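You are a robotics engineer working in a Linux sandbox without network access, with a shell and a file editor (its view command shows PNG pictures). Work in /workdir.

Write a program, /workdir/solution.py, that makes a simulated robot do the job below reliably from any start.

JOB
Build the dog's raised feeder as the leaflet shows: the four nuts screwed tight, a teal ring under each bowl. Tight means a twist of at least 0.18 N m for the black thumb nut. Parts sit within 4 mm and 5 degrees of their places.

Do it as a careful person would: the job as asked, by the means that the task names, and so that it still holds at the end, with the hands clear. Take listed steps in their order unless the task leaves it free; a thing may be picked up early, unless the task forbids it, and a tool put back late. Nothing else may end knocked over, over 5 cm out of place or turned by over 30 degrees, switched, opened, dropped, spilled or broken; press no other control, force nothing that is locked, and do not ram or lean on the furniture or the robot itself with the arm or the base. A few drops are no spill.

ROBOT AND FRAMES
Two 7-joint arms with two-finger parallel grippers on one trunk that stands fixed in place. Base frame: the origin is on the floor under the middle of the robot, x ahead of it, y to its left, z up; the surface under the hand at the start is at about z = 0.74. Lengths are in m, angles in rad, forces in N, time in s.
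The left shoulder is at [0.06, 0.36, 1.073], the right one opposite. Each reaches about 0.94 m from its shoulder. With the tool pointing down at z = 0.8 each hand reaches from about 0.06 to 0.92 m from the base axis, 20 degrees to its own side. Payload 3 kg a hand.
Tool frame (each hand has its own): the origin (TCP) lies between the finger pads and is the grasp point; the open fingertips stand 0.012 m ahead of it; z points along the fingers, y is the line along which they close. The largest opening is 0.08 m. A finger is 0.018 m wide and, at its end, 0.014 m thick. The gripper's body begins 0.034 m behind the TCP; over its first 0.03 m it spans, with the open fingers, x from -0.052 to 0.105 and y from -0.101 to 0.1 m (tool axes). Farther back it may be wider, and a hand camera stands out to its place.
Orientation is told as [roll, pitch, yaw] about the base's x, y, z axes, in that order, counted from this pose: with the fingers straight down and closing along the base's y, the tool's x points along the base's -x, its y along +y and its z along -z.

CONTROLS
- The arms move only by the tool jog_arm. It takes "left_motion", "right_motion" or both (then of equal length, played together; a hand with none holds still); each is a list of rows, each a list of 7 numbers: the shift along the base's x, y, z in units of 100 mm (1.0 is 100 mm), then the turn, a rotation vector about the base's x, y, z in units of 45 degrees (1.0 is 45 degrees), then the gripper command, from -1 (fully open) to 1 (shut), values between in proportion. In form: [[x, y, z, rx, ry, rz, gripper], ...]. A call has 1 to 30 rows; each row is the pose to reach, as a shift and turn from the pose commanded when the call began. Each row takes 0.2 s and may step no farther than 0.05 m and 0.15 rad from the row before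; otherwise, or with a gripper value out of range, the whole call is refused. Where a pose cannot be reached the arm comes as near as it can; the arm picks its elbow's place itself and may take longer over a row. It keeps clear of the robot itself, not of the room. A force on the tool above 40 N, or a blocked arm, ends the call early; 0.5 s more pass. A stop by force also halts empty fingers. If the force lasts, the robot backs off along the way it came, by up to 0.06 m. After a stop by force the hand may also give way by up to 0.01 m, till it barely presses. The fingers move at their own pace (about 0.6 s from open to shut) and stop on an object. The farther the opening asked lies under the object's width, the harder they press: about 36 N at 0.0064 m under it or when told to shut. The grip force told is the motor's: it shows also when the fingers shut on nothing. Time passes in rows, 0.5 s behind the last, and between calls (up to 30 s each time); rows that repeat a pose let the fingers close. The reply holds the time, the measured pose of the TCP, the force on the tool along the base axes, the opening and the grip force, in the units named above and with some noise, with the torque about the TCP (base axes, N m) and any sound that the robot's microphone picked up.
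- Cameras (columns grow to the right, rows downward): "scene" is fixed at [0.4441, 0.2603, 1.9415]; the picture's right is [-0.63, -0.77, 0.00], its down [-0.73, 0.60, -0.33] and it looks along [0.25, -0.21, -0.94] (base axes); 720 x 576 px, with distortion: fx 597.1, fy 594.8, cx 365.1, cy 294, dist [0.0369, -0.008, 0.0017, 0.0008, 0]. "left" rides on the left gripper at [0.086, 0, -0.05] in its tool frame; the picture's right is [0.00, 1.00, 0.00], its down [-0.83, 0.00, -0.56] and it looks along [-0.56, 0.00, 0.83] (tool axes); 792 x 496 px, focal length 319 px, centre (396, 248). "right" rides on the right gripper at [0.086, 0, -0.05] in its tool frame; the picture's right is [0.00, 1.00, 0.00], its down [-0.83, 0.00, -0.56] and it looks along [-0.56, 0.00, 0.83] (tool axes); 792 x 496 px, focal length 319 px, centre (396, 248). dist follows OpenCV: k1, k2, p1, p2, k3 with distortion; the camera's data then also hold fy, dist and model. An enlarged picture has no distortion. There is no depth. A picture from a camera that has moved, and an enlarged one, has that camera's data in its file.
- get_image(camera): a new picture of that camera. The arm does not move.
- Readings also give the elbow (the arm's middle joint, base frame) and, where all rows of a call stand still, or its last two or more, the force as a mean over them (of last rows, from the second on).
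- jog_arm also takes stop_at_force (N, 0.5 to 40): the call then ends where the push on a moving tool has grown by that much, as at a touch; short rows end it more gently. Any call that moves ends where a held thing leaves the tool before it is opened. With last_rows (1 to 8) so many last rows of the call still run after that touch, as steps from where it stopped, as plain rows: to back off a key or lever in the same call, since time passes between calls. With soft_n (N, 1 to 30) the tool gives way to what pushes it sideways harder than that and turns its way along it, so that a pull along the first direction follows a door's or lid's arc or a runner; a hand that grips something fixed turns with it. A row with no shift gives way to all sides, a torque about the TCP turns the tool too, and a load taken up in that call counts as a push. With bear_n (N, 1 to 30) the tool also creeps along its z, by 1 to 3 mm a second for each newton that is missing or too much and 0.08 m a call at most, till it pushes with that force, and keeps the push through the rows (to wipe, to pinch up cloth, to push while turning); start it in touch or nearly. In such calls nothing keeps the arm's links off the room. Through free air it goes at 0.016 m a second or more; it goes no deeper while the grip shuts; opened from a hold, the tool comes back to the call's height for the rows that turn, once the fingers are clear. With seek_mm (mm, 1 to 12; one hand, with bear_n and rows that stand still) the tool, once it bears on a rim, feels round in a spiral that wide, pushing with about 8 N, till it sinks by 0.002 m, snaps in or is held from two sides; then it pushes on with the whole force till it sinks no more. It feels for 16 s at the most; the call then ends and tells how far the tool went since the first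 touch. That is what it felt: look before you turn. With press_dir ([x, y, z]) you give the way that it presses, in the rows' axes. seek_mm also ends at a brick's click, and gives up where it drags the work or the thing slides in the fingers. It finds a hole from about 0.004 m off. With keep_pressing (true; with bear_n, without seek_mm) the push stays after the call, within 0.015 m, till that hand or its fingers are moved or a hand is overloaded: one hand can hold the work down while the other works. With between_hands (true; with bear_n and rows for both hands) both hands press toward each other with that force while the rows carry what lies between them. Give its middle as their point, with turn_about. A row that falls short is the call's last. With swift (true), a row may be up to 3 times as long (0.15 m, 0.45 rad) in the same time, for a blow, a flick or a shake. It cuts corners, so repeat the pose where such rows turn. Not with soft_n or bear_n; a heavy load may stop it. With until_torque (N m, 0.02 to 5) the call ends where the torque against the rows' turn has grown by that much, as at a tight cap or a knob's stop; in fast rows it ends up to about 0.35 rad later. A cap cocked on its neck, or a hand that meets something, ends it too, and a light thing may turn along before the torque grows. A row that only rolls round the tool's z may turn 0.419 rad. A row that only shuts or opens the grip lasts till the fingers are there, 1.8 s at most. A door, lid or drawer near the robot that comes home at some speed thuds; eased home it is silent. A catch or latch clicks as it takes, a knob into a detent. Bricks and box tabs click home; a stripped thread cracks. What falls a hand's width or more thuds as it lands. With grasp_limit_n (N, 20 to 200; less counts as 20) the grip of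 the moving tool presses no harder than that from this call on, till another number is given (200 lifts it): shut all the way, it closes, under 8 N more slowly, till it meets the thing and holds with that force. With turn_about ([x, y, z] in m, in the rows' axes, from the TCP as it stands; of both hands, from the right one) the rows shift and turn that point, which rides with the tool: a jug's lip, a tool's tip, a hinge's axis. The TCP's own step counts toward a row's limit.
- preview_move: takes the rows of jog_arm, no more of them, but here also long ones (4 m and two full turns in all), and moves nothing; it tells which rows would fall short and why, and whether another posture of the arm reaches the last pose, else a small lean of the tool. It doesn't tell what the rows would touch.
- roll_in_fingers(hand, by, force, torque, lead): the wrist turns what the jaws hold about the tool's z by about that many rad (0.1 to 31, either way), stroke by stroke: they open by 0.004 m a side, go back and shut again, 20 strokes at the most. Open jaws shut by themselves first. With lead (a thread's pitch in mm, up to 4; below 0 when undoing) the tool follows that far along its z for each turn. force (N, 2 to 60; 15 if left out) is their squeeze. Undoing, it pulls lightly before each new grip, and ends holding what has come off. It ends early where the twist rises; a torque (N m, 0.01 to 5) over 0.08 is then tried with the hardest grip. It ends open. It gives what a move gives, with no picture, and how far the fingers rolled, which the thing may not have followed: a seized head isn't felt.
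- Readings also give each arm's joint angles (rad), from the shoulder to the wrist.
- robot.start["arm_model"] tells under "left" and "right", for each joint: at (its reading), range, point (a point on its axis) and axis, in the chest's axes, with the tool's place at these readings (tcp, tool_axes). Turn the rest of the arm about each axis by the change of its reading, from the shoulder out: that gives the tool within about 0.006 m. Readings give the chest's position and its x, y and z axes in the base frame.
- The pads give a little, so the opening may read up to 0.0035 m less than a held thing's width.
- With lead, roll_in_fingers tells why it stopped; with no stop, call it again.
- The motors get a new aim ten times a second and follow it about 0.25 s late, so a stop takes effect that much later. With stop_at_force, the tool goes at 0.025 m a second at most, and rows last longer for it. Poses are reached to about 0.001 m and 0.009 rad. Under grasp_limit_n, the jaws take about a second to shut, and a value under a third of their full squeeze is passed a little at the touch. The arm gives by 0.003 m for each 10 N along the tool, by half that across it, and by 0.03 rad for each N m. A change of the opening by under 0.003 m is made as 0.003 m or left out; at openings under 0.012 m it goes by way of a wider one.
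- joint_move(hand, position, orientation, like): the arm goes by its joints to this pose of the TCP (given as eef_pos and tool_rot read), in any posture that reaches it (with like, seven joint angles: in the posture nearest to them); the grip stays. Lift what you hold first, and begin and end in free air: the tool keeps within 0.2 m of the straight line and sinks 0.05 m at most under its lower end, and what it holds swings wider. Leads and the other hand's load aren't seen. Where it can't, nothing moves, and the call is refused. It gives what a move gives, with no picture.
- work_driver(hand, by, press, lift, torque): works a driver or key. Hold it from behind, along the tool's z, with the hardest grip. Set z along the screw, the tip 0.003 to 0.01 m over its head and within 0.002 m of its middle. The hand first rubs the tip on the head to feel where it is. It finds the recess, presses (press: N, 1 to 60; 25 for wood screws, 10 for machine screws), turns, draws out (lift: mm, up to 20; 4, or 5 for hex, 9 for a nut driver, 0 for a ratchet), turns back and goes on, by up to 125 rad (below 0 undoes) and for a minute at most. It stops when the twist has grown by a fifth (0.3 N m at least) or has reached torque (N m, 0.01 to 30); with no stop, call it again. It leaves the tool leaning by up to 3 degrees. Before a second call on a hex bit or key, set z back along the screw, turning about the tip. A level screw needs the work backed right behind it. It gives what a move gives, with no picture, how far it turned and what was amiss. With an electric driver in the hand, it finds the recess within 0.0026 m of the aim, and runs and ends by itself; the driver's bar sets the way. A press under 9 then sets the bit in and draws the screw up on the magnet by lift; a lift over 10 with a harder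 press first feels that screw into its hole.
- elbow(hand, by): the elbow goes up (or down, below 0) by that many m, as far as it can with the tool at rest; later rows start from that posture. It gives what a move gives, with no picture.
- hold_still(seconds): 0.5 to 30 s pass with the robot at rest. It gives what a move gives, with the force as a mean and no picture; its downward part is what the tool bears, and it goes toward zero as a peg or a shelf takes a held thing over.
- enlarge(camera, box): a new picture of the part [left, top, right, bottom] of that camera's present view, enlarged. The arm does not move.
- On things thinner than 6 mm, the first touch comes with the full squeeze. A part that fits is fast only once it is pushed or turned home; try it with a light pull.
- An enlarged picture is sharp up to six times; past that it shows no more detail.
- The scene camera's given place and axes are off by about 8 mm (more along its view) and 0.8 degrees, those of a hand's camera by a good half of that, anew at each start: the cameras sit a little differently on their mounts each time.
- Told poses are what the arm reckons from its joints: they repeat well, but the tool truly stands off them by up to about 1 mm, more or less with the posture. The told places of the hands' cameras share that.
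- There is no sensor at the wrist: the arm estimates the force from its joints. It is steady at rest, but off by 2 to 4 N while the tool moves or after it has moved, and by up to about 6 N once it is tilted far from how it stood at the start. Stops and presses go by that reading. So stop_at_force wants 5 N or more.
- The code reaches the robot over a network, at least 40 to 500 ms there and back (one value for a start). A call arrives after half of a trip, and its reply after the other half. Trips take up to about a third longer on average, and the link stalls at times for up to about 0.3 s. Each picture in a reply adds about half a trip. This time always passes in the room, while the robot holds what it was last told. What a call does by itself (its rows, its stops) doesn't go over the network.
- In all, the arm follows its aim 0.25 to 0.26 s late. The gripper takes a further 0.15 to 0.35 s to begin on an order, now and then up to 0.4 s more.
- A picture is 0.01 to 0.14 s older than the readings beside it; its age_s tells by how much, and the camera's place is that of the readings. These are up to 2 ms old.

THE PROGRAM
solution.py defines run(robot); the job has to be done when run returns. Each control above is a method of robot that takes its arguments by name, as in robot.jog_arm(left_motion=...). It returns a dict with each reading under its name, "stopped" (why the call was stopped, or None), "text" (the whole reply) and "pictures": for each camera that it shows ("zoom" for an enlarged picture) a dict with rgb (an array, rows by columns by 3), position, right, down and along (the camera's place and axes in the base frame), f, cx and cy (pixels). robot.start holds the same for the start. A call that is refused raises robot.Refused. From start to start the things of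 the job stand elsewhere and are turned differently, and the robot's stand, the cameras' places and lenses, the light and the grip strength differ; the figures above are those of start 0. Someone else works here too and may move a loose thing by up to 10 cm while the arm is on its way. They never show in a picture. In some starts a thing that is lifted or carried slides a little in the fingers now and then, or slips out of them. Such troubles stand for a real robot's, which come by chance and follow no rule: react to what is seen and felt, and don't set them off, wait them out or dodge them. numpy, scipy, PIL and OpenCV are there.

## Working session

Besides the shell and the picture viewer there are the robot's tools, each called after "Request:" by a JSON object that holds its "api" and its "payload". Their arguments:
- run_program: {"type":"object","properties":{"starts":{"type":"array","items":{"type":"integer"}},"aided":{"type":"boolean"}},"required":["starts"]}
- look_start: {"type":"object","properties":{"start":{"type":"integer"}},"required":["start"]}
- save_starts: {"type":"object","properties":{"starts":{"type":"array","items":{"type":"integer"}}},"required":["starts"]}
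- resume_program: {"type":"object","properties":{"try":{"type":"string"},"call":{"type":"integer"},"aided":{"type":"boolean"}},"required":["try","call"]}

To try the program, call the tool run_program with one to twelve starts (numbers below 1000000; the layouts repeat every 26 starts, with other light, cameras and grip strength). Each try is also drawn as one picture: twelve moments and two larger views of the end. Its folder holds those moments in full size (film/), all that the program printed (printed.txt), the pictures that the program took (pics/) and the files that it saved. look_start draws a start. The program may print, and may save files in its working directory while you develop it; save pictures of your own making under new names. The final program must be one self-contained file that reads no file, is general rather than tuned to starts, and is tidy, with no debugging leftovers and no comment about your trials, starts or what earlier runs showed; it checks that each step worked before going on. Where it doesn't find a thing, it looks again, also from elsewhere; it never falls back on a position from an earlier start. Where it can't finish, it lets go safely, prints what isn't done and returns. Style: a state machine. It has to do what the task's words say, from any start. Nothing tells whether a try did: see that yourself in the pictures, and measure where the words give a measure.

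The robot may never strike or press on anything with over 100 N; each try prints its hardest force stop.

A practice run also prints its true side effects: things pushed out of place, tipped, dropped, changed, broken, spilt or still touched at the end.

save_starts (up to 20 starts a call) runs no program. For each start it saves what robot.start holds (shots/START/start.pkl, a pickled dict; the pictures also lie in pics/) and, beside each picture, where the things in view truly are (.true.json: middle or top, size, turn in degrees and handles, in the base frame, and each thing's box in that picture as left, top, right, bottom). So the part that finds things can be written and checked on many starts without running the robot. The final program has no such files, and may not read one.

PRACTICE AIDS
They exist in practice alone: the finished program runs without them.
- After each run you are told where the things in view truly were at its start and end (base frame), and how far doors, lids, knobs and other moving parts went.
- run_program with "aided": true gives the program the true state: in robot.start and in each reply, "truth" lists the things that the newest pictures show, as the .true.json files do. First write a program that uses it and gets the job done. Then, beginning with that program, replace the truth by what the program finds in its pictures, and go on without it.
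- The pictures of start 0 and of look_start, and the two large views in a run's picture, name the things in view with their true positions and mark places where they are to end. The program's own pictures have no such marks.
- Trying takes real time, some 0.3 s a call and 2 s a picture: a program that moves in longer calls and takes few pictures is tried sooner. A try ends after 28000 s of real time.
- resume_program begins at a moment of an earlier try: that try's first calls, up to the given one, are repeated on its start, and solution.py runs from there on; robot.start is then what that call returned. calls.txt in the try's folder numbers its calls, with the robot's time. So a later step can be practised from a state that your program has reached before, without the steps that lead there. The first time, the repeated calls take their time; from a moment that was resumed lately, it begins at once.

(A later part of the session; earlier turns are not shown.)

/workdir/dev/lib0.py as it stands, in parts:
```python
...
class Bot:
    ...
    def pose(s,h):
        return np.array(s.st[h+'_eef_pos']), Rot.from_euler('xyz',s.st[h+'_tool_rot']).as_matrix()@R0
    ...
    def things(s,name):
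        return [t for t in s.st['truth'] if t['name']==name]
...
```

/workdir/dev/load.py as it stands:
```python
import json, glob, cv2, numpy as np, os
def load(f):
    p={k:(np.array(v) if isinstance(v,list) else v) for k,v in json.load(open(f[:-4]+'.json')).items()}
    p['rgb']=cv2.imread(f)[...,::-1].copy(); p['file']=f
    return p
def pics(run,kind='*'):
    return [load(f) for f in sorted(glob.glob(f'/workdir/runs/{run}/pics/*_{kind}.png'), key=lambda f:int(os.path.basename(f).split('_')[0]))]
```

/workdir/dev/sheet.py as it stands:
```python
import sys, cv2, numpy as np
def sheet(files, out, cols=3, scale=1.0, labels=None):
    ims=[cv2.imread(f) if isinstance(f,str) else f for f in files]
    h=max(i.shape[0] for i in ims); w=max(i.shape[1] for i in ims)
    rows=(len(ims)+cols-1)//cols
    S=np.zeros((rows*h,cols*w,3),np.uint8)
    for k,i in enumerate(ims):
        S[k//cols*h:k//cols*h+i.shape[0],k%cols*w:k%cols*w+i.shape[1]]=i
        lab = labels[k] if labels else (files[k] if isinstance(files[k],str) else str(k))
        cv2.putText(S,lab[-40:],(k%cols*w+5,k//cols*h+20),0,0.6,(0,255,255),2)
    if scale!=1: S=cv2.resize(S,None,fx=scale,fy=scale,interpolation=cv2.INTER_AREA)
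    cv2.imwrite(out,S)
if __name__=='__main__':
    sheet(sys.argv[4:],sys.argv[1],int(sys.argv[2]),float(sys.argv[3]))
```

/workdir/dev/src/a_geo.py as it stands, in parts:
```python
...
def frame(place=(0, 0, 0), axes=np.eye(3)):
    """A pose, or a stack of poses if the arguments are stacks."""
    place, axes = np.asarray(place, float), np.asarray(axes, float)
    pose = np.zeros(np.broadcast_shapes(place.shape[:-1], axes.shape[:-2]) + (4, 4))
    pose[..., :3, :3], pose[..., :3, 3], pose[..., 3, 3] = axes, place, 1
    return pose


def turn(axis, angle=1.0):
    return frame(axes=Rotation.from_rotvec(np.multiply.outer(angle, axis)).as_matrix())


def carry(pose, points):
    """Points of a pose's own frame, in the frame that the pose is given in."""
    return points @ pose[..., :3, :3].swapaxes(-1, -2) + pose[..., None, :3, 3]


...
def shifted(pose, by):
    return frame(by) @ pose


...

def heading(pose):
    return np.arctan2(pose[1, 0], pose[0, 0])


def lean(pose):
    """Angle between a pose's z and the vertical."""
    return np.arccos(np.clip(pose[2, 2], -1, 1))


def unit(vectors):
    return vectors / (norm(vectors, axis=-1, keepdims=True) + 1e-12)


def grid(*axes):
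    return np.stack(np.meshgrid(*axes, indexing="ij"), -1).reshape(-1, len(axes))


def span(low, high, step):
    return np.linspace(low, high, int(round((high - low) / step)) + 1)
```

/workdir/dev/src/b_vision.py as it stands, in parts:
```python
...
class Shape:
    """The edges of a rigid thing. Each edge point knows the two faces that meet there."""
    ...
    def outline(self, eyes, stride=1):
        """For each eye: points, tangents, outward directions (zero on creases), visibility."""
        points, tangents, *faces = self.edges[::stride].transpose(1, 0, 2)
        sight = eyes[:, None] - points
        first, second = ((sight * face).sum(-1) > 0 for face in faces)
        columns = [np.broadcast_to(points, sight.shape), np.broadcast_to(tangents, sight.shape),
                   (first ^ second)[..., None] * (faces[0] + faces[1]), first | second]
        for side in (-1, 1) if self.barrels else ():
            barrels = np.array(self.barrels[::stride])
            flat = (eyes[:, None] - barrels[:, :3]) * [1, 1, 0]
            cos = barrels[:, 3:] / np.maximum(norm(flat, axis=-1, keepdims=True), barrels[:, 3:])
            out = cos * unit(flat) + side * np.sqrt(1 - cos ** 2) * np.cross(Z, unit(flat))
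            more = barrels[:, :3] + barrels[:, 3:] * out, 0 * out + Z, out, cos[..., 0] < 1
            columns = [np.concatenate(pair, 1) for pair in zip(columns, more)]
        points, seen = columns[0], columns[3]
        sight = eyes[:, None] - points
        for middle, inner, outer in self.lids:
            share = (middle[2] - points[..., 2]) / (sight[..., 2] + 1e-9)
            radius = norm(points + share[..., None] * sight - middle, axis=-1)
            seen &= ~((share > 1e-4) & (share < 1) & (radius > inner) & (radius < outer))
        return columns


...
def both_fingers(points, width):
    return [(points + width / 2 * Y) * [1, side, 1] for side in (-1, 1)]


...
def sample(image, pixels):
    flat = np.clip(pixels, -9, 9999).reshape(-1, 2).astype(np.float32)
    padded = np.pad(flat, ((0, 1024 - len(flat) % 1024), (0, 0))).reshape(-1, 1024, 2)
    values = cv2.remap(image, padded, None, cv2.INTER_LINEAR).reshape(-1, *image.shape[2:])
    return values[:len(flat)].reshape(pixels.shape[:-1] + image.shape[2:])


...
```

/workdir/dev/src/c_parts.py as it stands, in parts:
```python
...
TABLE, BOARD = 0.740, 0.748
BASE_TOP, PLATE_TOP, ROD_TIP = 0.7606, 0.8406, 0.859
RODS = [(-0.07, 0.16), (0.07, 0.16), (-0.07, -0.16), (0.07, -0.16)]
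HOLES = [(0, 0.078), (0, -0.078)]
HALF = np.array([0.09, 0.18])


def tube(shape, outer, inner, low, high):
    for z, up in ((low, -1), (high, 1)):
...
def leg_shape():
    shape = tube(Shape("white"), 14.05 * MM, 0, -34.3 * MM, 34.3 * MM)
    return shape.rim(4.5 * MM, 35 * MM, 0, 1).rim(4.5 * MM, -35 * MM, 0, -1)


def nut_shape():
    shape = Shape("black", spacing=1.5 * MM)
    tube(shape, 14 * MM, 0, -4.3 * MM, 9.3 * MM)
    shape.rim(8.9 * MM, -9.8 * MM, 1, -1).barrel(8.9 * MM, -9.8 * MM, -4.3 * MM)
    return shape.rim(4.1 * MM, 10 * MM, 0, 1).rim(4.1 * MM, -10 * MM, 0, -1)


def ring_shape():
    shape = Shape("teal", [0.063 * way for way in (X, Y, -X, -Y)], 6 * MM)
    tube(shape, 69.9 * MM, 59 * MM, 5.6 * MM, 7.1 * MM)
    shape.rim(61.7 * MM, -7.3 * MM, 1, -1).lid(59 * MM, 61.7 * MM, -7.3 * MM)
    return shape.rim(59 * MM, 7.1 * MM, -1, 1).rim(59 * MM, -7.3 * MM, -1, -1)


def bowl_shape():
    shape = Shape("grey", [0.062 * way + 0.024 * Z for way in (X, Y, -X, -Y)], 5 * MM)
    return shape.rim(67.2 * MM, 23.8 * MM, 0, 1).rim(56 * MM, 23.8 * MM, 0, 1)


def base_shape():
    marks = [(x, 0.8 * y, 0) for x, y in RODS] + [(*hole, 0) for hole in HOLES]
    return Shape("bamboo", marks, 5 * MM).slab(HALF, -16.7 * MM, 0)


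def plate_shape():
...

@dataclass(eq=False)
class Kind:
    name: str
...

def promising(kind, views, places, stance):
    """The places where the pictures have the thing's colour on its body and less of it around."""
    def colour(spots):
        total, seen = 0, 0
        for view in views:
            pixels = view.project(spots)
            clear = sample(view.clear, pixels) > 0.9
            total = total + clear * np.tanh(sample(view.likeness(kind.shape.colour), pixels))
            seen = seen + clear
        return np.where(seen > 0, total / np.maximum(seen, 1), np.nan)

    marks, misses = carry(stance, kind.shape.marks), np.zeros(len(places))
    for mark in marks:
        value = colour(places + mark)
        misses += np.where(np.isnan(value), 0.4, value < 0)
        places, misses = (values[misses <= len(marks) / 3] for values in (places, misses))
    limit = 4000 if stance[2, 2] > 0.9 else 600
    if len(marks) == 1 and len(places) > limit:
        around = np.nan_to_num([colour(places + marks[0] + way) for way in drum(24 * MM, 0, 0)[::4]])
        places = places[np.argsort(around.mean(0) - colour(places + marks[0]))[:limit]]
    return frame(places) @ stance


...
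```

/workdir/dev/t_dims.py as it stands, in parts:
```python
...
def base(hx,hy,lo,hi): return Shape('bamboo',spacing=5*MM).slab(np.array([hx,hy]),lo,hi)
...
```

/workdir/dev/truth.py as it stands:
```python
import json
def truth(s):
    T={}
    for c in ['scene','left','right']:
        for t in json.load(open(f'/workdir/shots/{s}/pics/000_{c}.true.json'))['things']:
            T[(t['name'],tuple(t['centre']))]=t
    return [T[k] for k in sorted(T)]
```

View /workdir/dev/s1.png

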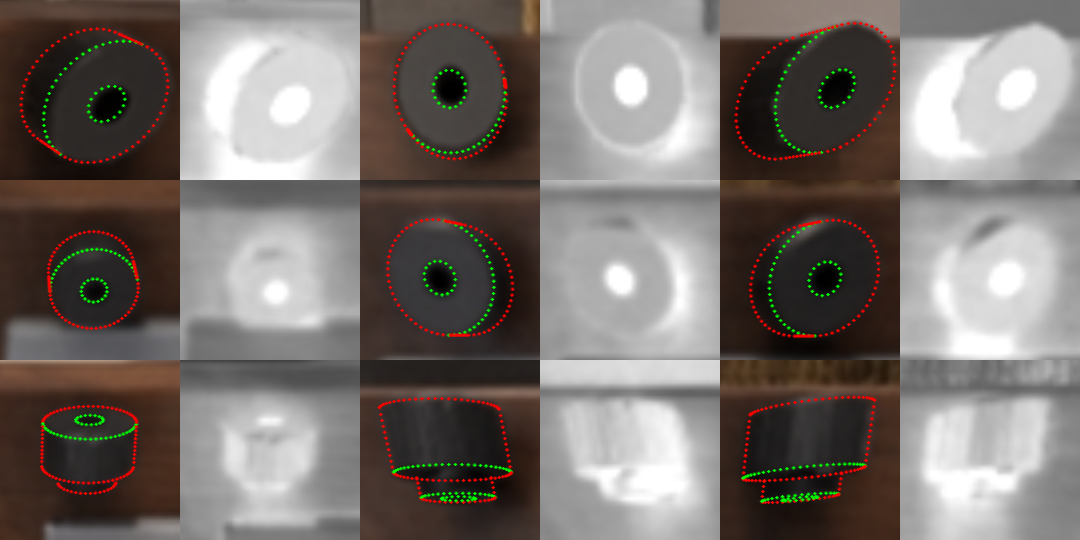

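```bash
cd /workdir; python3 - <<'E'
import sys; sys.path.insert(0,'dev')
from truth import truth
names=set()
for s in range(26):
    T=truth(s); names|={t['name'] for t in T}
    print(s,[(t['name'][:10],t['centre'],t['size'],t['yaw']) for t in T if 'board' in t['name'] or 'leaf' in t['name']])
print(names)
E
ls runs; cat dev/e8.py | head -80
```

```text
0 [('grey bowl ', [0.745, -0.275, 0.744], [0.31, 0.31, 0.008], -90.0)]
1 [('grey bowl ', [0.736, -0.285, 0.744], [0.31, 0.31, 0.008], -84.0), ('grey parts', [0.763, 0.435, 0.751], [0.37, 0.29, 0.022], 0.0)]
2 [('grey bowl ', [0.745, -0.346, 0.744], [0.31, 0.31, 0.008], -93.0), ('grey parts', [0.763, 0.385, 0.751], [0.37, 0.29, 0.022], 0.0)]
3 [('grey bowl ', [0.749, -0.233, 0.744], [0.31, 0.31, 0.008], -90.0), ('grey parts', [0.763, 0.485, 0.751], [0.37, 0.29, 0.022], 0.0)]
4 [('grey bowl ', [0.745, -0.275, 0.744], [0.31, 0.31, 0.008], -90.0), ('grey parts', [0.745, 0.441, 0.751], [0.37, 0.29, 0.022], -1.0)]
5 [('grey bowl ', [0.745, -0.225, 0.744], [0.31, 0.31, 0.008], -90.0)]
6 [('grey bowl ', [0.745, -0.275, 0.744], [0.31, 0.31, 0.008], -90.0), ('grey parts', [0.761, 0.447, 0.751], [0.37, 0.29, 0.022], -1.0)]
7 [('grey bowl ', [0.738, -0.281, 0.744], [0.31, 0.31, 0.008], -91.0), ('grey parts', [0.763, 0.435, 0.751], [0.37, 0.29, 0.022], 0.0)]
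8 [('grey bowl ', [0.745, -0.275, 0.744], [0.31, 0.31, 0.008], -90.0)]
9 [('grey bowl ', [0.745, -0.275, 0.744], [0.31, 0.31, 0.008], -90.0)]
10 [('grey bowl ', [0.744, -0.283, 0.744], [0.31, 0.31, 0.008], -89.0)]
11 [('grey bowl ', [0.745, -0.275, 0.744], [0.31, 0.31, 0.008], -90.0), ('grey parts', [0.763, 0.435, 0.751], [0.37, 0.29, 0.022], 0.0)]
12 [('grey bowl ', [0.745, -0.175, 0.744], [0.31, 0.31, 0.008], -90.0), ('grey parts', [0.763, 0.535, 0.751], [0.37, 0.29, 0.022], 0.0)]
13 [('grey bowl ', [0.745, -0.275, 0.744], [0.31, 0.31, 0.008], -90.0), ('grey parts', [0.763, 0.435, 0.751], [0.37, 0.29, 0.022], 0.0)]
14 [('grey bowl ', [0.795, -0.275, 0.744], [0.31, 0.31, 0.008], -90.0), ('grey parts', [0.813, 0.435, 0.751], [0.37, 0.29, 0.022], 0.0)]
15 [('grey bowl ', [0.745, -0.275, 0.744], [0.31, 0.31, 0.008], -90.0)]
16 [('grey bowl ', [0.745, -0.225, 0.744], [0.31, 0.31, 0.008], -90.0)]
17 [('grey bowl ', [0.745, -0.275, 0.744], [0.31, 0.31, 0.008], -90.0)]
18 [('grey bowl ', [0.745, -0.325, 0.744], [0.31, 0.31, 0.008], -90.0), ('grey parts', [0.766, 0.4, 0.751], [0.37, 0.29, 0.022], 0.0)]
19 [('grey bowl ', [0.745, -0.275, 0.744], [0.31, 0.31, 0.008], -90.0), ('grey parts', [0.763, 0.435, 0.751], [0.37, 0.29, 0.022], 0.0)]
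20 [('grey bowl ', [0.745, -0.175, 0.744], [0.31, 0.31, 0.008], -90.0)]
21 [('grey bowl ', [0.741, -0.269, 0.744], [0.31, 0.31, 0.008], -90.0)]
22 [('grey bowl ', [0.745, -0.275, 0.744], [0.31, 0.31, 0.008], -90.0), ('grey parts', [0.763, 0.435, 0.751], [0.37, 0.29, 0.022], 0.0)]
23 [('grey bowl ', [0.734, -0.201, 0.744], [0.31, 0.31, 0.008], -90.0)]
24 [('grey bowl ', [0.745, -0.275, 0.744], [0.31, 0.31, 0.008], -90.0), ('grey parts', [0.772, 0.45, 0.751], [0.37, 0.29, 0.022], -2.0)]
25 [('grey bowl ', [0.745, -0.275, 0.744], [0.31, 0.31, 0.008], -90.0), ('grey parts', [0.739, 0.454, 0.751], [0.37, 0.29, 0.022], -1.0)]
{'teal ring', 'black thumb nut', 'grey parts board', 'grey bowl board', 'feeder base', 'white leg', 'feeder top', 'small steel bowl'}
003_start0
004_start0
005_start1
005_start11
006_start1
006_start11
007_start1
008_start1
009_start1
010_start1
011_start31
011_start37
011_start40
011_start46
012_start0
012_start1
012_start7
def run(robot):
    b=Bot(robot)
    legs=b.things('white leg')
    if any(abs(t['centre'][0]-0.554)<0.003 for t in legs):
        b.move('left',(0.55,0.12,0.98),tool())
        b.move('right',(0.55,-0.2,1.05),tool(D(90),D(50))); b.show('right','q')
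        for R in (tool(),tool(-D(90)),tool(-D(180)),tool(-D(90),D(50))):
            b.move('left',(0.55,0.12,0.98),R); b.show('left','q')
            b.pic('left'); b.zoom('right',b.pose('left')[0]-0.11*R[:,2],1.6)
        return
    h='right'
    b.move(h,(0.68,-0.3,1.0),tool(D(90)))
    def bowl(c):
        b.up({'truth':robot.get_image(camera='scene')['truth']}); return tt(b,'small steel bowl',c)
    k=int(round(robot.start['left_eef_pos'][0]*1e4))%2
    c=bowl(np.array([0.85,-0.2,0.77]))
    for tilt,depth in (((12.6,16),(20,14),(25,10)),((12.6,20),(16,17),(30,6)))[k]:
        print('== tilt',tilt,'depth',depth)
        R=Ry(-D(tilt))@tool(D(90))
        G=c+[-0.057+0.2235*depth/1e3,0,0.025-depth/1e3]
        b.move(h,G-R[:,2]*0.07,R,g=-0.1); b.move(h,G,R,step=0.02); b.show(h,'at')
        b.move(h,g=1,hold=4); b.show(h,'grip'); bowl(c)
        b.move(h,G+[0,0,0.06],R,step=0.02); b.show(h,'up'); bowl(c)
        b.move(h,G+[-0.05,0.1,0.1],R); b.move(h,G+[0,0,0.06],R); b.show(h,'back'); bowl(c); b.pic(h)
        b.move(h,G+[0,0,0.002],R,step=0.02); b.move(h,g=-0.1,hold=3); b.move(h,G-R[:,2]*0.07,R,step=0.02); c=bowl(c)
```

```bash
cd /workdir; ls dev/src; python3 - <<'E'
import re
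p='dev/src/a_geo.py'; s=open(p).read()
s=s.replace('''def heading(pose):
    return np.arctan2(pose[1, 0], pose[0, 0])
''','''def heading(pose):
    return np.arctan2(pose[..., 1, 0], pose[..., 0, 0])
''').replace("np.clip(pose[2, 2], -1, 1)","np.clip(pose[..., 2, 2], -1, 1)")
s=s.replace('''def unit(vectors):''','''def wrapped(angle):
    return (angle + np.pi) % (2 * np.pi) - np.pi


def flat(poses):
    return np.reshape(poses, (-1, 4, 4))


def unit(vectors):''')
open(p,'w').write(s)
p='dev/src/b_vision.py'; s=open(p).read()
s=s.replace("flat = (eyes[:, None] - barrels[:, :3]) * [1, 1, 0]","level = (eyes[:, None] - barrels[:, :3]) * [1, 1, 0]").replace("norm(flat, axis=-1, keepdims=True), barrels","norm(level, axis=-1, keepdims=True), barrels").replace("out = cos * unit(flat) + side * np.sqrt(1 - cos ** 2) * np.cross(Z, unit(flat))","out = cos * unit(level) + side * np.sqrt(1 - cos ** 2) * np.cross(Z, unit(level))")
s=s.replace("    flat = np.clip(pixels, -9, 9999)","    spots = np.clip(pixels, -9, 9999)").replace("np.pad(flat, ((0, 1024 - len(flat) % 1024)","np.pad(spots, ((0, 1024 - len(spots) % 1024)").replace("values[:len(flat)]","values[:len(spots)]")
open(p,'w').write(s)
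E
grep -n "flat" dev/src/b_vision.py; python3 - <<'E'
import pickle
s=pickle.load(open('/workdir/shots/0/start.pkl','rb'))
print(s['arm_model']['left']); print(s['text'][:1500])
E
```

```text
a_geo.py
b_vision.py
c_parts.py
37:        """A flat ring that hides the edges behind it."""
173:        shown = np.flatnonzero((abs(pixels - view.size / 2) < view.size / 2 + 2 * size * scale[:, None]).all(1))
{'at': [0.27646, -0.19094, 0.10577, 2.3904, 0.0281, 0.94003, 0.36914], 'range': [[-2.86234, 2.86234], [-1.72788, 1.72788], [-2.86234, 2.86234], [0.10472, 3.03687], [-2.86234, 2.86234], [-0.57596, 3.12414], [-3.64774, 2.07694]], 'point': [[0.06, 0.36, 0.0], [0.06, 0.36, 0.0], [0.0023, 0.3764, 0.3103], [0.0774, 0.346, 0.3258], [0.4119, 0.2158, 0.1664], [0.4119, 0.2158, 0.1664], [0.4942, 0.1842, 0.0595]], 'axis': [[0.0, 0.0, -1.0], [0.2729, 0.962, 0.0], [0.1826, -0.0518, -0.9818], [0.371, 0.9284, 0.02], [-0.7549, 0.289, 0.5887], [0.3557, 0.9346, -0.0027], [-0.0002, 0.003, 1.0]], 'slides': [False, False, False, False, False, False, False], 'tcp': [0.4942, 0.1839, -0.0405], 'tool_axes': [[-1.0, -0.0055, -0.0002], [-0.0055, 1.0, -0.003], [0.0002, -0.003, -1.0]]}
clock: 0.0
left_eef_pos: [0.4942, 0.1839, 1.0326]
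left_tool_rot: [-0.003, 0.0, 0.005]
left_contact_force: [0.0, 0.0, 0.0]
left_torque: [0.0, 0.0, 0.0]
left_width: 0.08
left_gripper_force: 0.0
left_joint angles: [0.276, -0.19, 0.106, 2.391, 0.028, 0.941, 0.368]
left_elbow: [0.077, 0.3458, 1.399]
right_eef_pos: [0.6527, -0.2194, 1.054]
right_tool_rot: [0.0, 0.0, 0.0]
right_contact_force: [0.0, 0.0, 0.0]
right_torque: [0.0, 0.0, 0.0]
right_width: 0.08
right_gripper_force: 0.0
right_joint angles: [0.155, 0.199, 0.084, 1.857, -0.017, 1.087, 0.244]
right_elbow: [0.2, -0.3311, 1.3671]
chest position: [0.0001, 0.0, 1.073]
chest axes: [[1.0, 0.0, 0.0], [0.0, 1.0, 0.0], [0.0, 0.0, 1.0]]
```

```bash
cd /workdir; ls runs/007_start1 runs/007_start1/film runs/007_start1/pics runs/010_start1/film | head -80; grep -h "preview\|would fall" -r runs/*/printed.txt | sort | uniq -c | sort -rn | head -12 | cut -c1-400
```

```text
runs/007_start1:
calls.txt
film
film.png
pics
printed.txt
solution.py

runs/007_start1/film:
00_0s.png
01_18s.png
02_31s.png
03_50s.png
04_72s.png
05_84s.png
06_107s.png
07_119s.png
08_149s.png
09_176s.png
10_198s.png
11_217s.png

runs/007_start1/pics:
137_left.json
137_left.png
142_left.json
142_left.png
146_left.json
146_left.png
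147_zoom.json
147_zoom.png
148_zoom.json
148_zoom.png
149_zoom.json
149_zoom.png
153_left.json
153_left.png
154_scene.json
154_scene.png

runs/010_start1/film:
00_211s.png
01_225s.png
02_237s.png
03_315s.png
04_380s.png
05_415s.png
06_512s.png
07_576s.png
08_607s.png
09_639s.png
10_673s.png
11_692s.png
      1 {'stopped': None, 'text': 'left hand would fall short: row 1, 2 (row 1: the arm is stretched; short by 0.153 m and 0.0 rad; no clear posture reaches the last pose from here)', 'left hand would fall short': 'row 1, 2 (row 1: the arm is stretched; short by 0.153 m and 0.0 rad; no clear posture reaches the last pose from here)', 'truth': [{'name': 'feeder base', 'centre': [0.765, 0.085, 0.8],
      1 0.8900000000000001 left hand would fall short: row 1 (row 1: joint 1 at its end (1 is at the shoulder); short by 0.031 m and 0.0 rad; no clear posture reaches the last pose from here; it does with the tool turned by [0.0, -0.524, 0.0] rad about the base axes)
      1 0.8800000000000001 left hand would fall short: row 1 (row 1: joint 1 at its end (1 is at the shoulder); short by 0.018 m and 0.0 rad; no clear posture reaches the last pose from here; it does with the tool turned by [0.367, -0.367, 0.0] rad about the base axes)
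      1 0.8700000000000001 left hand would fall short: row 1 (row 1: joint 1 at its end (1 is at the shoulder); short by 0.006 m and 0.0 rad; no clear posture reaches the last pose from here; it does with the tool turned by [0.367, -0.367, 0.0] rad about the base axes)
```

View /workdir/runs/007_start1/pics/154_scene.png

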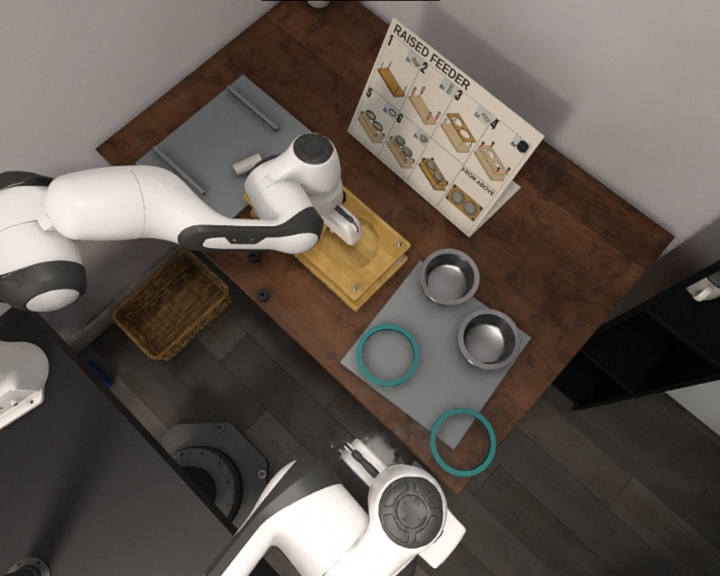

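```bash
cd /workdir/dev; python3 - <<'E'
from load import *
p=load('/workdir/runs/007_start1/pics/154_scene.png')
def bp(u,v,z):
    d=p['right']*(u-p['cx'])/p['f']+p['down']*(v-p['cy'])/p['f']+p['along']; return (p['position']+d*(z-p['position'][2])/d[2]).round(3)
for n,u,v,z in (('r1',229,86,.762),('r1',278,127,.762),('r2',154,149,.762),('r2',204,192,.762),('bc',243,74,.748),('bc',134,163,.748),('tbl',96,150,.74),('tbl',458,492,.74),('tbl',673,236,.74),('leaf',349,131,.74),('leaf',472,236,.74),('bowlb',340,361,.748),('bowlb',532,337,.748)): print(n,bp(u,v,z))
E
```

```text
r1 [0.88  0.575 0.762]
r1 [0.884 0.393 0.762]
r2 [0.626 0.57  0.762]
r2 [0.633 0.389 0.762]
bc [0.937 0.588 0.748]
bc [0.567 0.585 0.748]
tbl [0.525 0.691 0.74 ]
tbl [ 0.545 -0.507  0.74 ]
tbl [ 1.342 -0.501  0.74 ]
leaf [1.01  0.266 0.74 ]
leaf [ 1.007 -0.152  0.74 ]
bowlb [ 0.57  -0.138  0.748]
bowlb [ 0.909 -0.411  0.748]
```

```bash
cd /workdir/dev; python3 - <<'E'
p='src/c_parts.py'; s=open(p).read()
a=s.index('@dataclass(eq=False)\nclass Kind'); b=s.index('def promising')
new='''def board_shape(half):
    marks = grid([-0.9, 0, 0.9], [-0.9, 0, 0.9], [0]) * [*half, 0]
    return Shape("grey", marks, 8 * MM).slab(np.array(half), -8 * MM, 0, 5 * MM)


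def drum(radius, low, high):
    angles = span(0, 330, 30) * DEG
    return np.array([(radius * np.cos(a), radius * np.sin(a), z) for a in angles for z in (low, high)])


def block(half, thickness):
    return grid([-half[0], half[0]], [-half[1], half[1]], [-thickness, 0])


def standing(height, yaws=(0,)):
    return frame(height * Z) @ turn(Z, np.array(yaws) * DEG)


def lying(yaws):
    return standing(13.5 * MM, yaws) @ turn(Y, 90 * DEG)


def grips(place, tilts, slope=0.0, flips=(0,)):
    """Ways to hold a part, each with a cost: poses of the tool in the part's frame."""
    start = frame(place) @ turn(X, -slope)
    return [((tilt / 30) ** 2, start @ turn(Z, flip * DEG) @ turn(Y, tilt * DEG) @ DOWN)
            for tilt in sorted(tilts, key=abs) for flip in flips]


@dataclass(eq=False)
class Kind:
    name: str
    count: int
    shape: Shape
    body: np.ndarray      # corners of a hull round it
    stances: np.ndarray   # the poses in which it can rest on level ground at the origin
    step: float           # of the search grid
    sure: float           # the match that counts as found
    seats: list = ()      # where it belongs, in the base's frame
    twins: np.ndarray = None  # the turns that leave it looking the same
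    grips: list = ()
    width: float = 0.0    # between the shut jaws
    opening: float = 0.0  # of the jaws to take it and to let it go
    drop: float = 0.0     # it is let go this far above its seat

    @property
    def radius(self):
        return self.body[:, 0].max()

    @property
    def slab(self):
        return len(self.body) == 8


DOWN = frame(axes=np.diag([-1, 1, -1]))
SPINS = turn(Z, span(0, 350, 10) * DEG)
PARTS_HALF, BOWLS_HALF = (0.185, 0.145), (0.155, 0.155)

PARTS_BOARD = Kind("parts board", 1, board_shape(PARTS_HALF), block(PARTS_HALF, 8 * MM),
                   standing(8 * MM, span(-15, 15, 2.5)), 8 * MM, 0.4)
BOWL_BOARD = Kind("bowl board", 1, board_shape(BOWLS_HALF), block(BOWLS_HALF, 8 * MM),
                  standing(8 * MM, span(-45, 42, 3)), 8 * MM, 0.4)
BASE = Kind("base", 1, base_shape(), block(HALF, 17 * MM), standing(BASE_TOP - TABLE, span(-24, 24, 3)),
            7 * MM, 0.5)
PLATE = Kind("top", 1, plate_shape(), block(HALF, 10 * MM), standing(24 * MM, span(-87, 90, 3)), 7 * MM, 0.55,
             seats=[(0, 0, 0.08)], twins=SPINS[::18], grips=grips(-4 * MM * Z, [0]),
             width=0.0277, opening=0.056, drop=1 * MM)
LEG = Kind("leg", 4, leg_shape(), drum(14 * MM, -35 * MM, 35 * MM),
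           np.r_[standing(35 * MM), lying(span(0, 165, 15))], 4 * MM, 0.5,
           seats=[(*rod, 0.035) for rod in RODS], twins=np.r_[SPINS, turn(Y, np.pi) @ SPINS],
           grips=grips(24 * MM * Z, span(-90, 90, 5)), width=0.0266, opening=0.042, drop=8 * MM)
NUT = Kind("nut", 4, nut_shape(), drum(14 * MM, -10 * MM, 10 * MM),
           np.r_[standing(10 * MM), standing(10 * MM) @ DOWN, lying(span(0, 330, 30))], 3 * MM, 0.5,
           seats=[(*rod, 0.0975) for rod in RODS], twins=SPINS,
           grips=grips(2.5 * MM * Z, span(-180, 175, 5)), width=0.0268, opening=0.042, drop=1 * MM)
RING = Kind("ring", 2, ring_shape(), drum(70 * MM, -7 * MM, 7 * MM), standing(8 * MM), 4 * MM, 0.5,
            seats=[(*hole, 0.0752) for hole in HOLES], twins=SPINS,
            grips=grips((0, 0.0645, 0.010), span(-30, 30, 10), flips=(0, 180)),
            width=0.0098, opening=0.036, drop=5 * MM)
BOWL = Kind("bowl", 2, bowl_shape(), np.r_[drum(68 * MM, 22 * MM, 24 * MM), drum(46 * MM, -24 * MM, 0)],
            standing(24.5 * MM), 3 * MM, 0.55, seats=[(*hole, 0.0615) for hole in HOLES], twins=SPINS,
            grips=grips((0, 0.054, 0.0115), span(-30, 30, 10), 12.6 * DEG, (0, 180)),
            width=0.004, opening=0.044, drop=16 * MM)


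'''
s=s[:a]+new+s[b:]
open(p,'w').write(s)
E
cat > src/d_plan.py <<'E'


# ---------------------------------------------------------------- room and reach

@dataclass(eq=False)
class Part:
    kind: Kind
    pose: np.ndarray
    seat: int = None  # which of its kind's seats it is in
    tight: bool = False


def columns(parts):
    """The room that the parts take, as upright columns with rounded corners:
    rows of x, y, heading, half length, half width, corner radius, top."""
    rows = []
    for part in parts:
        kind, pose = part.kind, part.pose
        top, way = carry(pose, kind.body)[:, 2].max(), heading(pose)
        if kind.slab:
            rows.append((*at(pose)[:2], way, *kind.body[-1, :2], 0, top))
        else:
            x, y = pose[:2, 2] * kind.body[:, 2].max()
            rows.append((*at(pose)[:2], np.arctan2(y, x), np.hypot(x, y), 0, kind.radius, top))
        if kind is BASE:
            rows += [(x, y, 0, 0, 0, 4 * MM, z) for x, y, z in carry(pose, ROD_TIPS)]
        if kind is PARTS_BOARD:
            rows += [(x, y, way, 7 * MM, 0.092, 0, z) for x, y, z in carry(pose, RISERS)]
    return np.reshape(rows, (-1, 7))


def beside(points, column):
    """The level distance of points from a column; below zero inside it."""
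    x, y, way, *half, radius, _ = column
    over = abs((points[..., :2] - (x, y)) @ turn(Z, way)[:2, :2]) - half
    return norm(np.maximum(over, 0), axis=-1) + np.minimum(over.max(-1), 0) - radius


def ground(points, obstacles):
    """The height of what lies under each point."""
    level = np.full(points.shape[:-1], TABLE)
    for column in obstacles:
        level = np.where(beside(points, column) < 0, np.maximum(level, column[-1]), level)
    return level


def clearance(points, radii, obstacles, enough=30 * MM):
    """For each set of balls, its least distance from the obstacles. The height of a bare point
    (a fingertip) is well known, and so counts three times."""
    worth = np.broadcast_to(np.where(radii > 0, 1, 3), points.shape[:-1])
    radii, heights = np.broadcast_to(radii, worth.shape), points[..., 2]
    least = np.minimum(((heights - TABLE) * worth - radii).min(1), enough)
    for column in obstacles:
        near = np.nonzero((heights - radii < column[-1] + enough) & (least[:, None] > 0))
        side, above = beside(points[near], column), (heights[near] - column[-1]) * worth[near]
        distance = np.hypot(np.maximum(side, 0), np.maximum(above, 0)) + np.minimum(np.maximum(side, above), 0)
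        np.minimum.at(least, near[0], distance - radii[near])
    return least


def balls(x, y, z, radius):
    """Balls (x, y, z, radius) that fill a box given in mm."""
    middles = [span(low + radius, high - radius, 1.2 * radius) for low, high in (x, y, z)]
    return MM * grid(*middles, [radius])


HAND = np.concatenate([
    balls((-24, 24), (-104, 104), (-64, -32), 10), balls((-32, 32), (-104, 104), (-112, -58), 17),
    balls((-55, -26), (-20, 20), (-83, -40), 8), balls((72, 110), (-23, 23), (-83, -45), 19),
    balls((25, 85), (-14, 14), (-96, -68), 14), balls((-30, 30), (-100, 100), (-160, -100), 30),
    balls((-46, 46), (-46, 46), (-290, -90), 46)])
FINGER = MM * np.array([(x, y, z) for x in (-9, 0, 9) for y, z in (
    (0, 12), (7, 12), (14, 12), (15, 3), (16, -6), (22, -14), (27, -22), (29, -30))])
SHOULDERS = {"left": np.array([0.06, 0.36, 1.073]), "right": np.array([0.06, -0.36, 1.073])}
SIDES = {"left": 1, "right": -1}


def wrist(hand, tools):
    """Where the wrist is at these poses of the tool, and the way to it from the shoulder."""
    along = tools[:, :3, 2]
    flange = at(tools) - 0.207 * along
    way = unit(flange - SHOULDERS[hand])
    place = flange - 0.088 * unit(way - along * (way * along).sum(1, keepdims=True))
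    return place, unit(place - SHOULDERS[hand])


def hand_clearance(hand, tools, opening, obstacles):
    place, way = wrist(hand, tools)
    forearm = place[:, None] + np.array([0.045, 0, -0.05, -0.1])[:, None] * way[:, None]
    fingers = np.concatenate(both_fingers(FINGER, opening))
    points = np.concatenate([carry(tools, np.r_[HAND[:, :3], fingers]), forearm], 1)
    return clearance(points, np.r_[HAND[:, 3], 0 * fingers[:, 0], [0.06] * 4], obstacles)


def coordinates(hand, tools):
    """Tool poses as place, swing of the fingers away from straight down, roll about them as the
    wrist counts it, and the bearing from the shoulder."""
    along, out = tools[..., :3, 2], at(tools) - SHOULDERS[hand]
    swing = unit(np.cross(-Z, along)) * np.arccos(np.clip(-along[..., 2:], -1, 1))
    bearing, middle = np.arctan2(out[..., 1], out[..., 0]), -45 * DEG * SIDES[hand]
    roll = wrapped(heading(inv(turn(swing)) @ tools @ DOWN) - bearing - middle) + middle
    return at(tools), swing, roll, bearing


def strain(hand, tools):
    """How near the arm comes to its limits at each pose; infinite beyond them."""
    place, way = wrist(hand, tools)
    length = norm(place - SHOULDERS[hand], axis=1)
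    elbow = np.arccos(np.clip((length ** 2 + 0.0475) / (0.786 * length), -1, 1))
    bend = np.arccos(np.clip((way * tools[:, :3, 2]).sum(1), -1, 1)) - elbow + 21 * DEG
    roll = SIDES[hand] * coordinates(hand, tools)[2]
    slack = np.array([(0.716 - length) / (12 * MM), bend / (12 * DEG),
                      (164 * DEG - abs(roll + 45 * DEG)) / (30 * DEG), -tools[:, 2, 2] / 0.2 - 2])
    cost = (np.maximum(slack, 0.1) ** -2).sum(0) + 0.1 * abs(roll)
    return np.where((slack > 0.3).all(0), cost, np.inf)


def effort(hand, tools, opening, obstacles):
    """The cost of each pose of the tool, from reach and from nearness to things."""
    cost = strain(hand, tools)
    able = np.isfinite(cost)
    room = hand_clearance(hand, tools[able], opening, obstacles) if able.any() else 0
    cost[able] += np.where(room > 3 * MM, (12 * MM / np.maximum(room, MM)) ** 2, np.inf)
    return cost


# ---------------------------------------------------------------- plans

@dataclass(eq=False)
class Transfer:
    """One hand takes a part and puts it down at a target."""
    cost: float
    hand: str
    part: Part
    pick: np.ndarray    # the tool's pose
    hold: np.ndarray    # the part's pose in the tool's frame
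    put: np.ndarray     # the tool's pose
    target: Part


def squared(pose):
    """The pose of a round part, spun about its axis till its y is level."""
    axis = pose[:3, 2]
    level = unit(np.cross(Z, axis) if abs(axis[2]) < 0.999 else np.cross(axis, X))
    return frame(at(pose), np.c_[np.cross(level, axis), level, axis])


def transfers(part, targets, parts, hands=HANDS):
    """The good ways to move a part to one of the targets, best first."""
    kind, found = part.kind, []
    obstacles = columns([other for other in parts if other is not part])
    poses = (part.pose if kind.slab else squared(part.pose)) @ kind.twins
    for (cost, grip), hand in itertools.product(kind.grips, hands):
        if found and cost > min(plan.cost for plan in found) + 1:
            break
        picks = flat(frame(RAISES[:, None, None] * Z) @ poses @ grip)
        level = abs(picks[:, 2, 1] - grip[2, 1]) < 0.2
        picking = np.full(len(picks), np.inf)
        picking[level] = effort(hand, picks[level], kind.opening, obstacles)
        picking += np.repeat(RAISES, len(poses)) / (10 * MM)
        best = picking.argmin()
        hold = inv(picks[best]) @ poses[best % len(poses)]
        for target in targets if np.isfinite(picking[best]) else ():
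            drops = RAISES / 2 + MM if target.seat is None else kind.drop + RAISES * (5 if kind is LEG else 1)
            puts = flat(frame(drops[:, None, None] * Z) @ target.pose @ kind.twins @ inv(hold))
            putting = effort(hand, puts, kind.opening, obstacles) + np.repeat(range(len(drops)), len(poses)) / 2
            turning = abs(coordinates(hand, puts)[2] - coordinates(hand, picks[best])[2])
            putting += 0.1 * turning
            if np.isfinite(putting.min()):
                found.append(Transfer(cost + picking[best] + putting.min(), hand, part, picks[best], hold,
                                      puts[putting.argmin()], target))
    return sorted(found, key=lambda plan: plan.cost)
E
python3 - <<'E'
p='/workdir/dev/src/c_parts.py'; s=open(p).read()
s=s.replace("HALF = np.array([0.09, 0.18])\n","HALF = np.array([0.09, 0.18])\nROD_TIPS = np.array([(*rod, ROD_TIP - BASE_TOP) for rod in RODS])\nRISERS = np.array([(-0.126, 0.048, 0.014), (0.126, 0.048, 0.014)])\n")
open(p,'w').write(s)
p='/workdir/dev/src/d_plan.py'; s=open(p).read()
s=s.replace("def squared(pose):","RAISES = MM * np.array([0, 2, 4, 6])\n\n\ndef squared(pose):")
open(p,'w').write(s)
p='/workdir/dev/core.py'; s=open(p).read()
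s=s.replace("[a-c]_*","[a-d]_*")
s+='''
from truth import truth
NAMES={BASE:'feeder base',PLATE:'feeder top',LEG:'white leg',NUT:'black thumb nut',RING:'teal ring',BOWL:'small steel bowl',PARTS_BOARD:'grey parts board',BOWL_BOARD:'grey bowl board'}
def world(s):
    T=truth(s%26); P=[]
    for k,n in NAMES.items():
        for t in T:
            if t['name']!=n: continue
            c=np.array(t['centre']); y=t['yaw']*DEG
            if k is BASE: pose=frame([*c[:2],BASE_TOP])@turn(Z,y+90*DEG)
            elif k is PLATE: pose=frame([*c[:2],0.772])@turn(Z,y-90*DEG)
            elif k is BOWL_BOARD: pose=frame([*c[:2],BOARD])@turn(Z,y)
            elif k is PARTS_BOARD: continue
            elif t['tilt']>80: pose=frame(c)@turn(Y,-90*DEG)
            else: pose=frame(c)
            P.append(Part(k,pose))
            if k is PLATE: P.append(Part(PARTS_BOARD,frame([*c[:2],BOARD])@turn(Z,y)@frame([0,-0.048,0])))
    return P
def tdesc(h,t):
    _,sw,roll,b=coordinates(h,t); z=t[:3,2]
    return 'tilt %2.0f dir %4.0f roll %4.0f'%(norm(sw)/DEG,wrapped(np.arctan2(z[1],z[0])-b)/DEG if norm(sw)>.03 else 0,roll/DEG)
'''
open(p,'w').write(s)
E
cat > t_plan.py <<'E'
from core import *
import time
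def seats(base,k): return [Part(k,base.pose@frame(s),i) for i,s in enumerate(k.seats)]
for s in range(26):
    P=world(s); base=P[0]; t=time.time(); out=[]
    for p in P:
        if p.kind in (LEG,NUT) and (at(p.pose)[0]>0.89 or lean(p.pose)>1):
            o='%s(%d,%d)'%(p.kind.name,*(at(p.pose)[:2]*1e3))
            for dx in (0,0.04,0.06):
                b=Part(BASE,shifted(base.pose,-dx*X)); Q=[b]+[q for q in P[1:]]
                T=transfers(p,seats(b,p.kind)[:3],Q)
                o+=' | '+('%.1f %s'%(T[0].cost,tdesc(T[0].hand,T[0].pick)) if T else 'none')
            out.append(o)
    print(s,'%.1fs'%(time.time()-t)); print('\n'.join('    '+o for o in out))
E
python3 t_plan.py
```

```text
0 4.3s
    leg(903,350) | 3.2 tilt 20 dir   11 roll   11 | 3.0 tilt 20 dir    1 roll    1 | 3.0 tilt 20 dir    1 roll    1
    leg(911,233) | 7.1 tilt 25 dir   18 roll   18 | 4.5 tilt 30 dir   28 roll   28 | 4.5 tilt 35 dir  -32 roll  -32
1 2.3s
    leg(903,350) | 3.9 tilt 20 dir   21 roll   21 | 3.9 tilt 20 dir   21 roll   21 | 3.9 tilt 20 dir   21 roll   21
2 3.1s
    leg(903,300) | 3.3 tilt 25 dir   24 roll   24 | 3.1 tilt 25 dir   -6 roll   -6 | 3.1 tilt 25 dir   -6 roll   -6
3 4.8s
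    leg(903,400) | 3.6 tilt 20 dir   -3 roll   -3 | 3.2 tilt 25 dir  -23 roll  -23 | 3.2 tilt 25 dir  -23 roll  -23
    leg(940,341) | 5.8 tilt 35 dir    1 roll    1 | 5.8 tilt 35 dir    1 roll    1 | 5.8 tilt 35 dir    1 roll    1
    nut(934,221) | none | none | none
4 1.0s
    leg(930,240) | 7.0 tilt 35 dir  -12 roll  -12 | 7.3 tilt 35 dir  -22 roll  -22 | 7.1 tilt 35 dir  -22 roll  -22
5 3.4s
    leg(903,400) | 3.3 tilt 25 dir   27 roll   27 | 3.4 tilt 20 dir   17 roll   17 | 3.3 tilt 25 dir   27 roll   27
    leg(951,229) | none | none | none
6 3.3s
    leg(901,361) | 3.0 tilt 20 dir   10 roll   10 | 2.9 tilt 20 dir   -0 roll   -0 | 2.9 tilt 20 dir   -0 roll   -0
    nut(929,220) | none | none | none
7 2.9s
    leg(903,350) | 3.4 tilt 25 dir   31 roll   31 | 3.4 tilt 25 dir   31 roll   31 | 3.4 tilt 25 dir   31 roll   31
8 2.2s
    leg(903,350) | 3.8 tilt 20 dir   21 roll   21 | 3.8 tilt 20 dir   21 roll   21 | 3.8 tilt 20 dir   21 roll   21
    nut(928,244) | none | none | none
9 2.3s
    leg(900,367) | 3.5 tilt 20 dir   -0 roll   -0 | 3.5 tilt 20 dir   -0 roll   -0 | 3.5 tilt 20 dir   -0 roll   -0
10 4.0s
    leg(902,375) | 3.5 tilt 20 dir   -1 roll   -1 | 3.5 tilt 20 dir   -1 roll   -1 | 3.5 tilt 20 dir   -1 roll   -1
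    leg(937,320) | 7.1 tilt 35 dir    3 roll    3 | 7.1 tilt 35 dir    3 roll    3 | 7.1 tilt 35 dir    3 roll    3
11 3.0s
    leg(903,350) | 3.9 tilt 25 dir   31 roll   31 | 3.9 tilt 25 dir   31 roll   31 | 3.9 tilt 25 dir   31 roll   31
    leg(948,188) | none | none | none
    nut(552,300) | 6.2 tilt 45 dir  -53 roll  127 | 6.2 tilt 45 dir  -53 roll  127 | 6.2 tilt 45 dir  -53 roll  127
12 0.1s
    nut(941,289) | none | none | none
13 2.5s
    leg(903,350) | 3.4 tilt 25 dir   31 roll   31 | 3.4 tilt 25 dir   31 roll   31 | 3.4 tilt 25 dir   31 roll   31
14 0.7s
    leg(953,350) | 15.1 tilt 45 dir   21 roll   21 | 11.0 tilt 45 dir   21 roll   21 | 11.0 tilt 45 dir   21 roll   21
15 4.5s
    leg(903,350) | 3.6 tilt 25 dir  -29 roll  -29 | 3.4 tilt 25 dir  -29 roll  -29 | 3.4 tilt 25 dir  -29 roll  -29
    leg(932,302) | 5.7 tilt 30 dir   -6 roll   -6 | 5.5 tilt 35 dir  -16 roll  -16 | 5.5 tilt 35 dir  -16 roll  -16
16 3.5s
    leg(903,400) | 3.6 tilt 20 dir   -3 roll   -3 | 3.1 tilt 20 dir  -13 roll  -13 | 3.1 tilt 20 dir  -13 roll  -13
    leg(943,294) | 14.9 tilt 40 dir   24 roll   24 | 17.7 tilt 50 dir  -36 roll  -36 | 14.2 tilt 50 dir  -36 roll  -36
17 3.1s
    leg(903,350) | 3.1 tilt 20 dir   11 roll   11 | 3.0 tilt 20 dir    1 roll    1 | 3.0 tilt 20 dir    1 roll    1
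    leg(954,248) | none | none | none
18 2.9s
    leg(906,314) | 3.5 tilt 25 dir  -27 roll  -27 | 3.5 tilt 25 dir  -27 roll  -27 | 3.5 tilt 25 dir  -27 roll  -27
    leg(948,281) | 9.5 tilt 40 dir    5 roll    5 | 9.6 tilt 40 dir    5 roll    5 | 9.6 tilt 40 dir    5 roll    5
19 1.8s
    leg(916,241) | 7.5 tilt 30 dir  -12 roll  -12 | 4.4 tilt 30 dir  -22 roll  -22 | 4.4 tilt 30 dir  -22 roll  -22
    nut(549,302) | 6.1 tilt 45 dir  -54 roll  126 | 6.1 tilt 45 dir  -54 roll  126 | 6.1 tilt 45 dir  -54 roll  126
20 5.3s
    leg(549,355) | none | none | none
    leg(900,455) | 3.2 tilt 25 dir   14 roll   14 | 3.1 tilt 25 dir   -6 roll   -6 | 3.1 tilt 25 dir   -6 roll   -6
    leg(944,308) | 7.5 tilt 40 dir   13 roll   13 | 10.0 tilt 50 dir   33 roll   33 | 9.8 tilt 50 dir   33 roll   33
    nut(925,256) | none | 8.9 tilt 45 dir   27 roll -153 | 8.9 tilt 45 dir   27 roll -153
21 3.1s
    leg(903,350) | 3.6 tilt 20 dir    1 roll    1 | 3.0 tilt 20 dir   -9 roll   -9 | 3.0 tilt 20 dir   -9 roll   -9
22 3.6s
    leg(915,360) | 4.0 tilt 30 dir  -30 roll  -30 | 4.0 tilt 30 dir  -30 roll  -30 | 4.0 tilt 30 dir  -30 roll  -30
    leg(933,301) | 6.4 tilt 40 dir   24 roll -156 | 6.0 tilt 35 dir   24 roll   24 | 6.1 tilt 35 dir   24 roll   24
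23 2.6s
    leg(913,453) | 3.8 tilt 30 dir   24 roll   24 | 3.8 tilt 30 dir   24 roll   24 | 3.8 tilt 30 dir   24 roll   24
24 2.3s
    leg(909,359) | 3.5 tilt 25 dir  -10 roll  -10 | 3.5 tilt 25 dir  -10 roll  -10 | 3.5 tilt 25 dir  -10 roll  -10
    leg(944,225) | none | none | none
25 1.5s
    leg(923,242) | 6.1 tilt 30 dir  -12 roll  -12 | 5.2 tilt 35 dir  -22 roll  -22 | 4.9 tilt 30 dir   -2 roll   -2
    nut(918,323) | none | none | none
```

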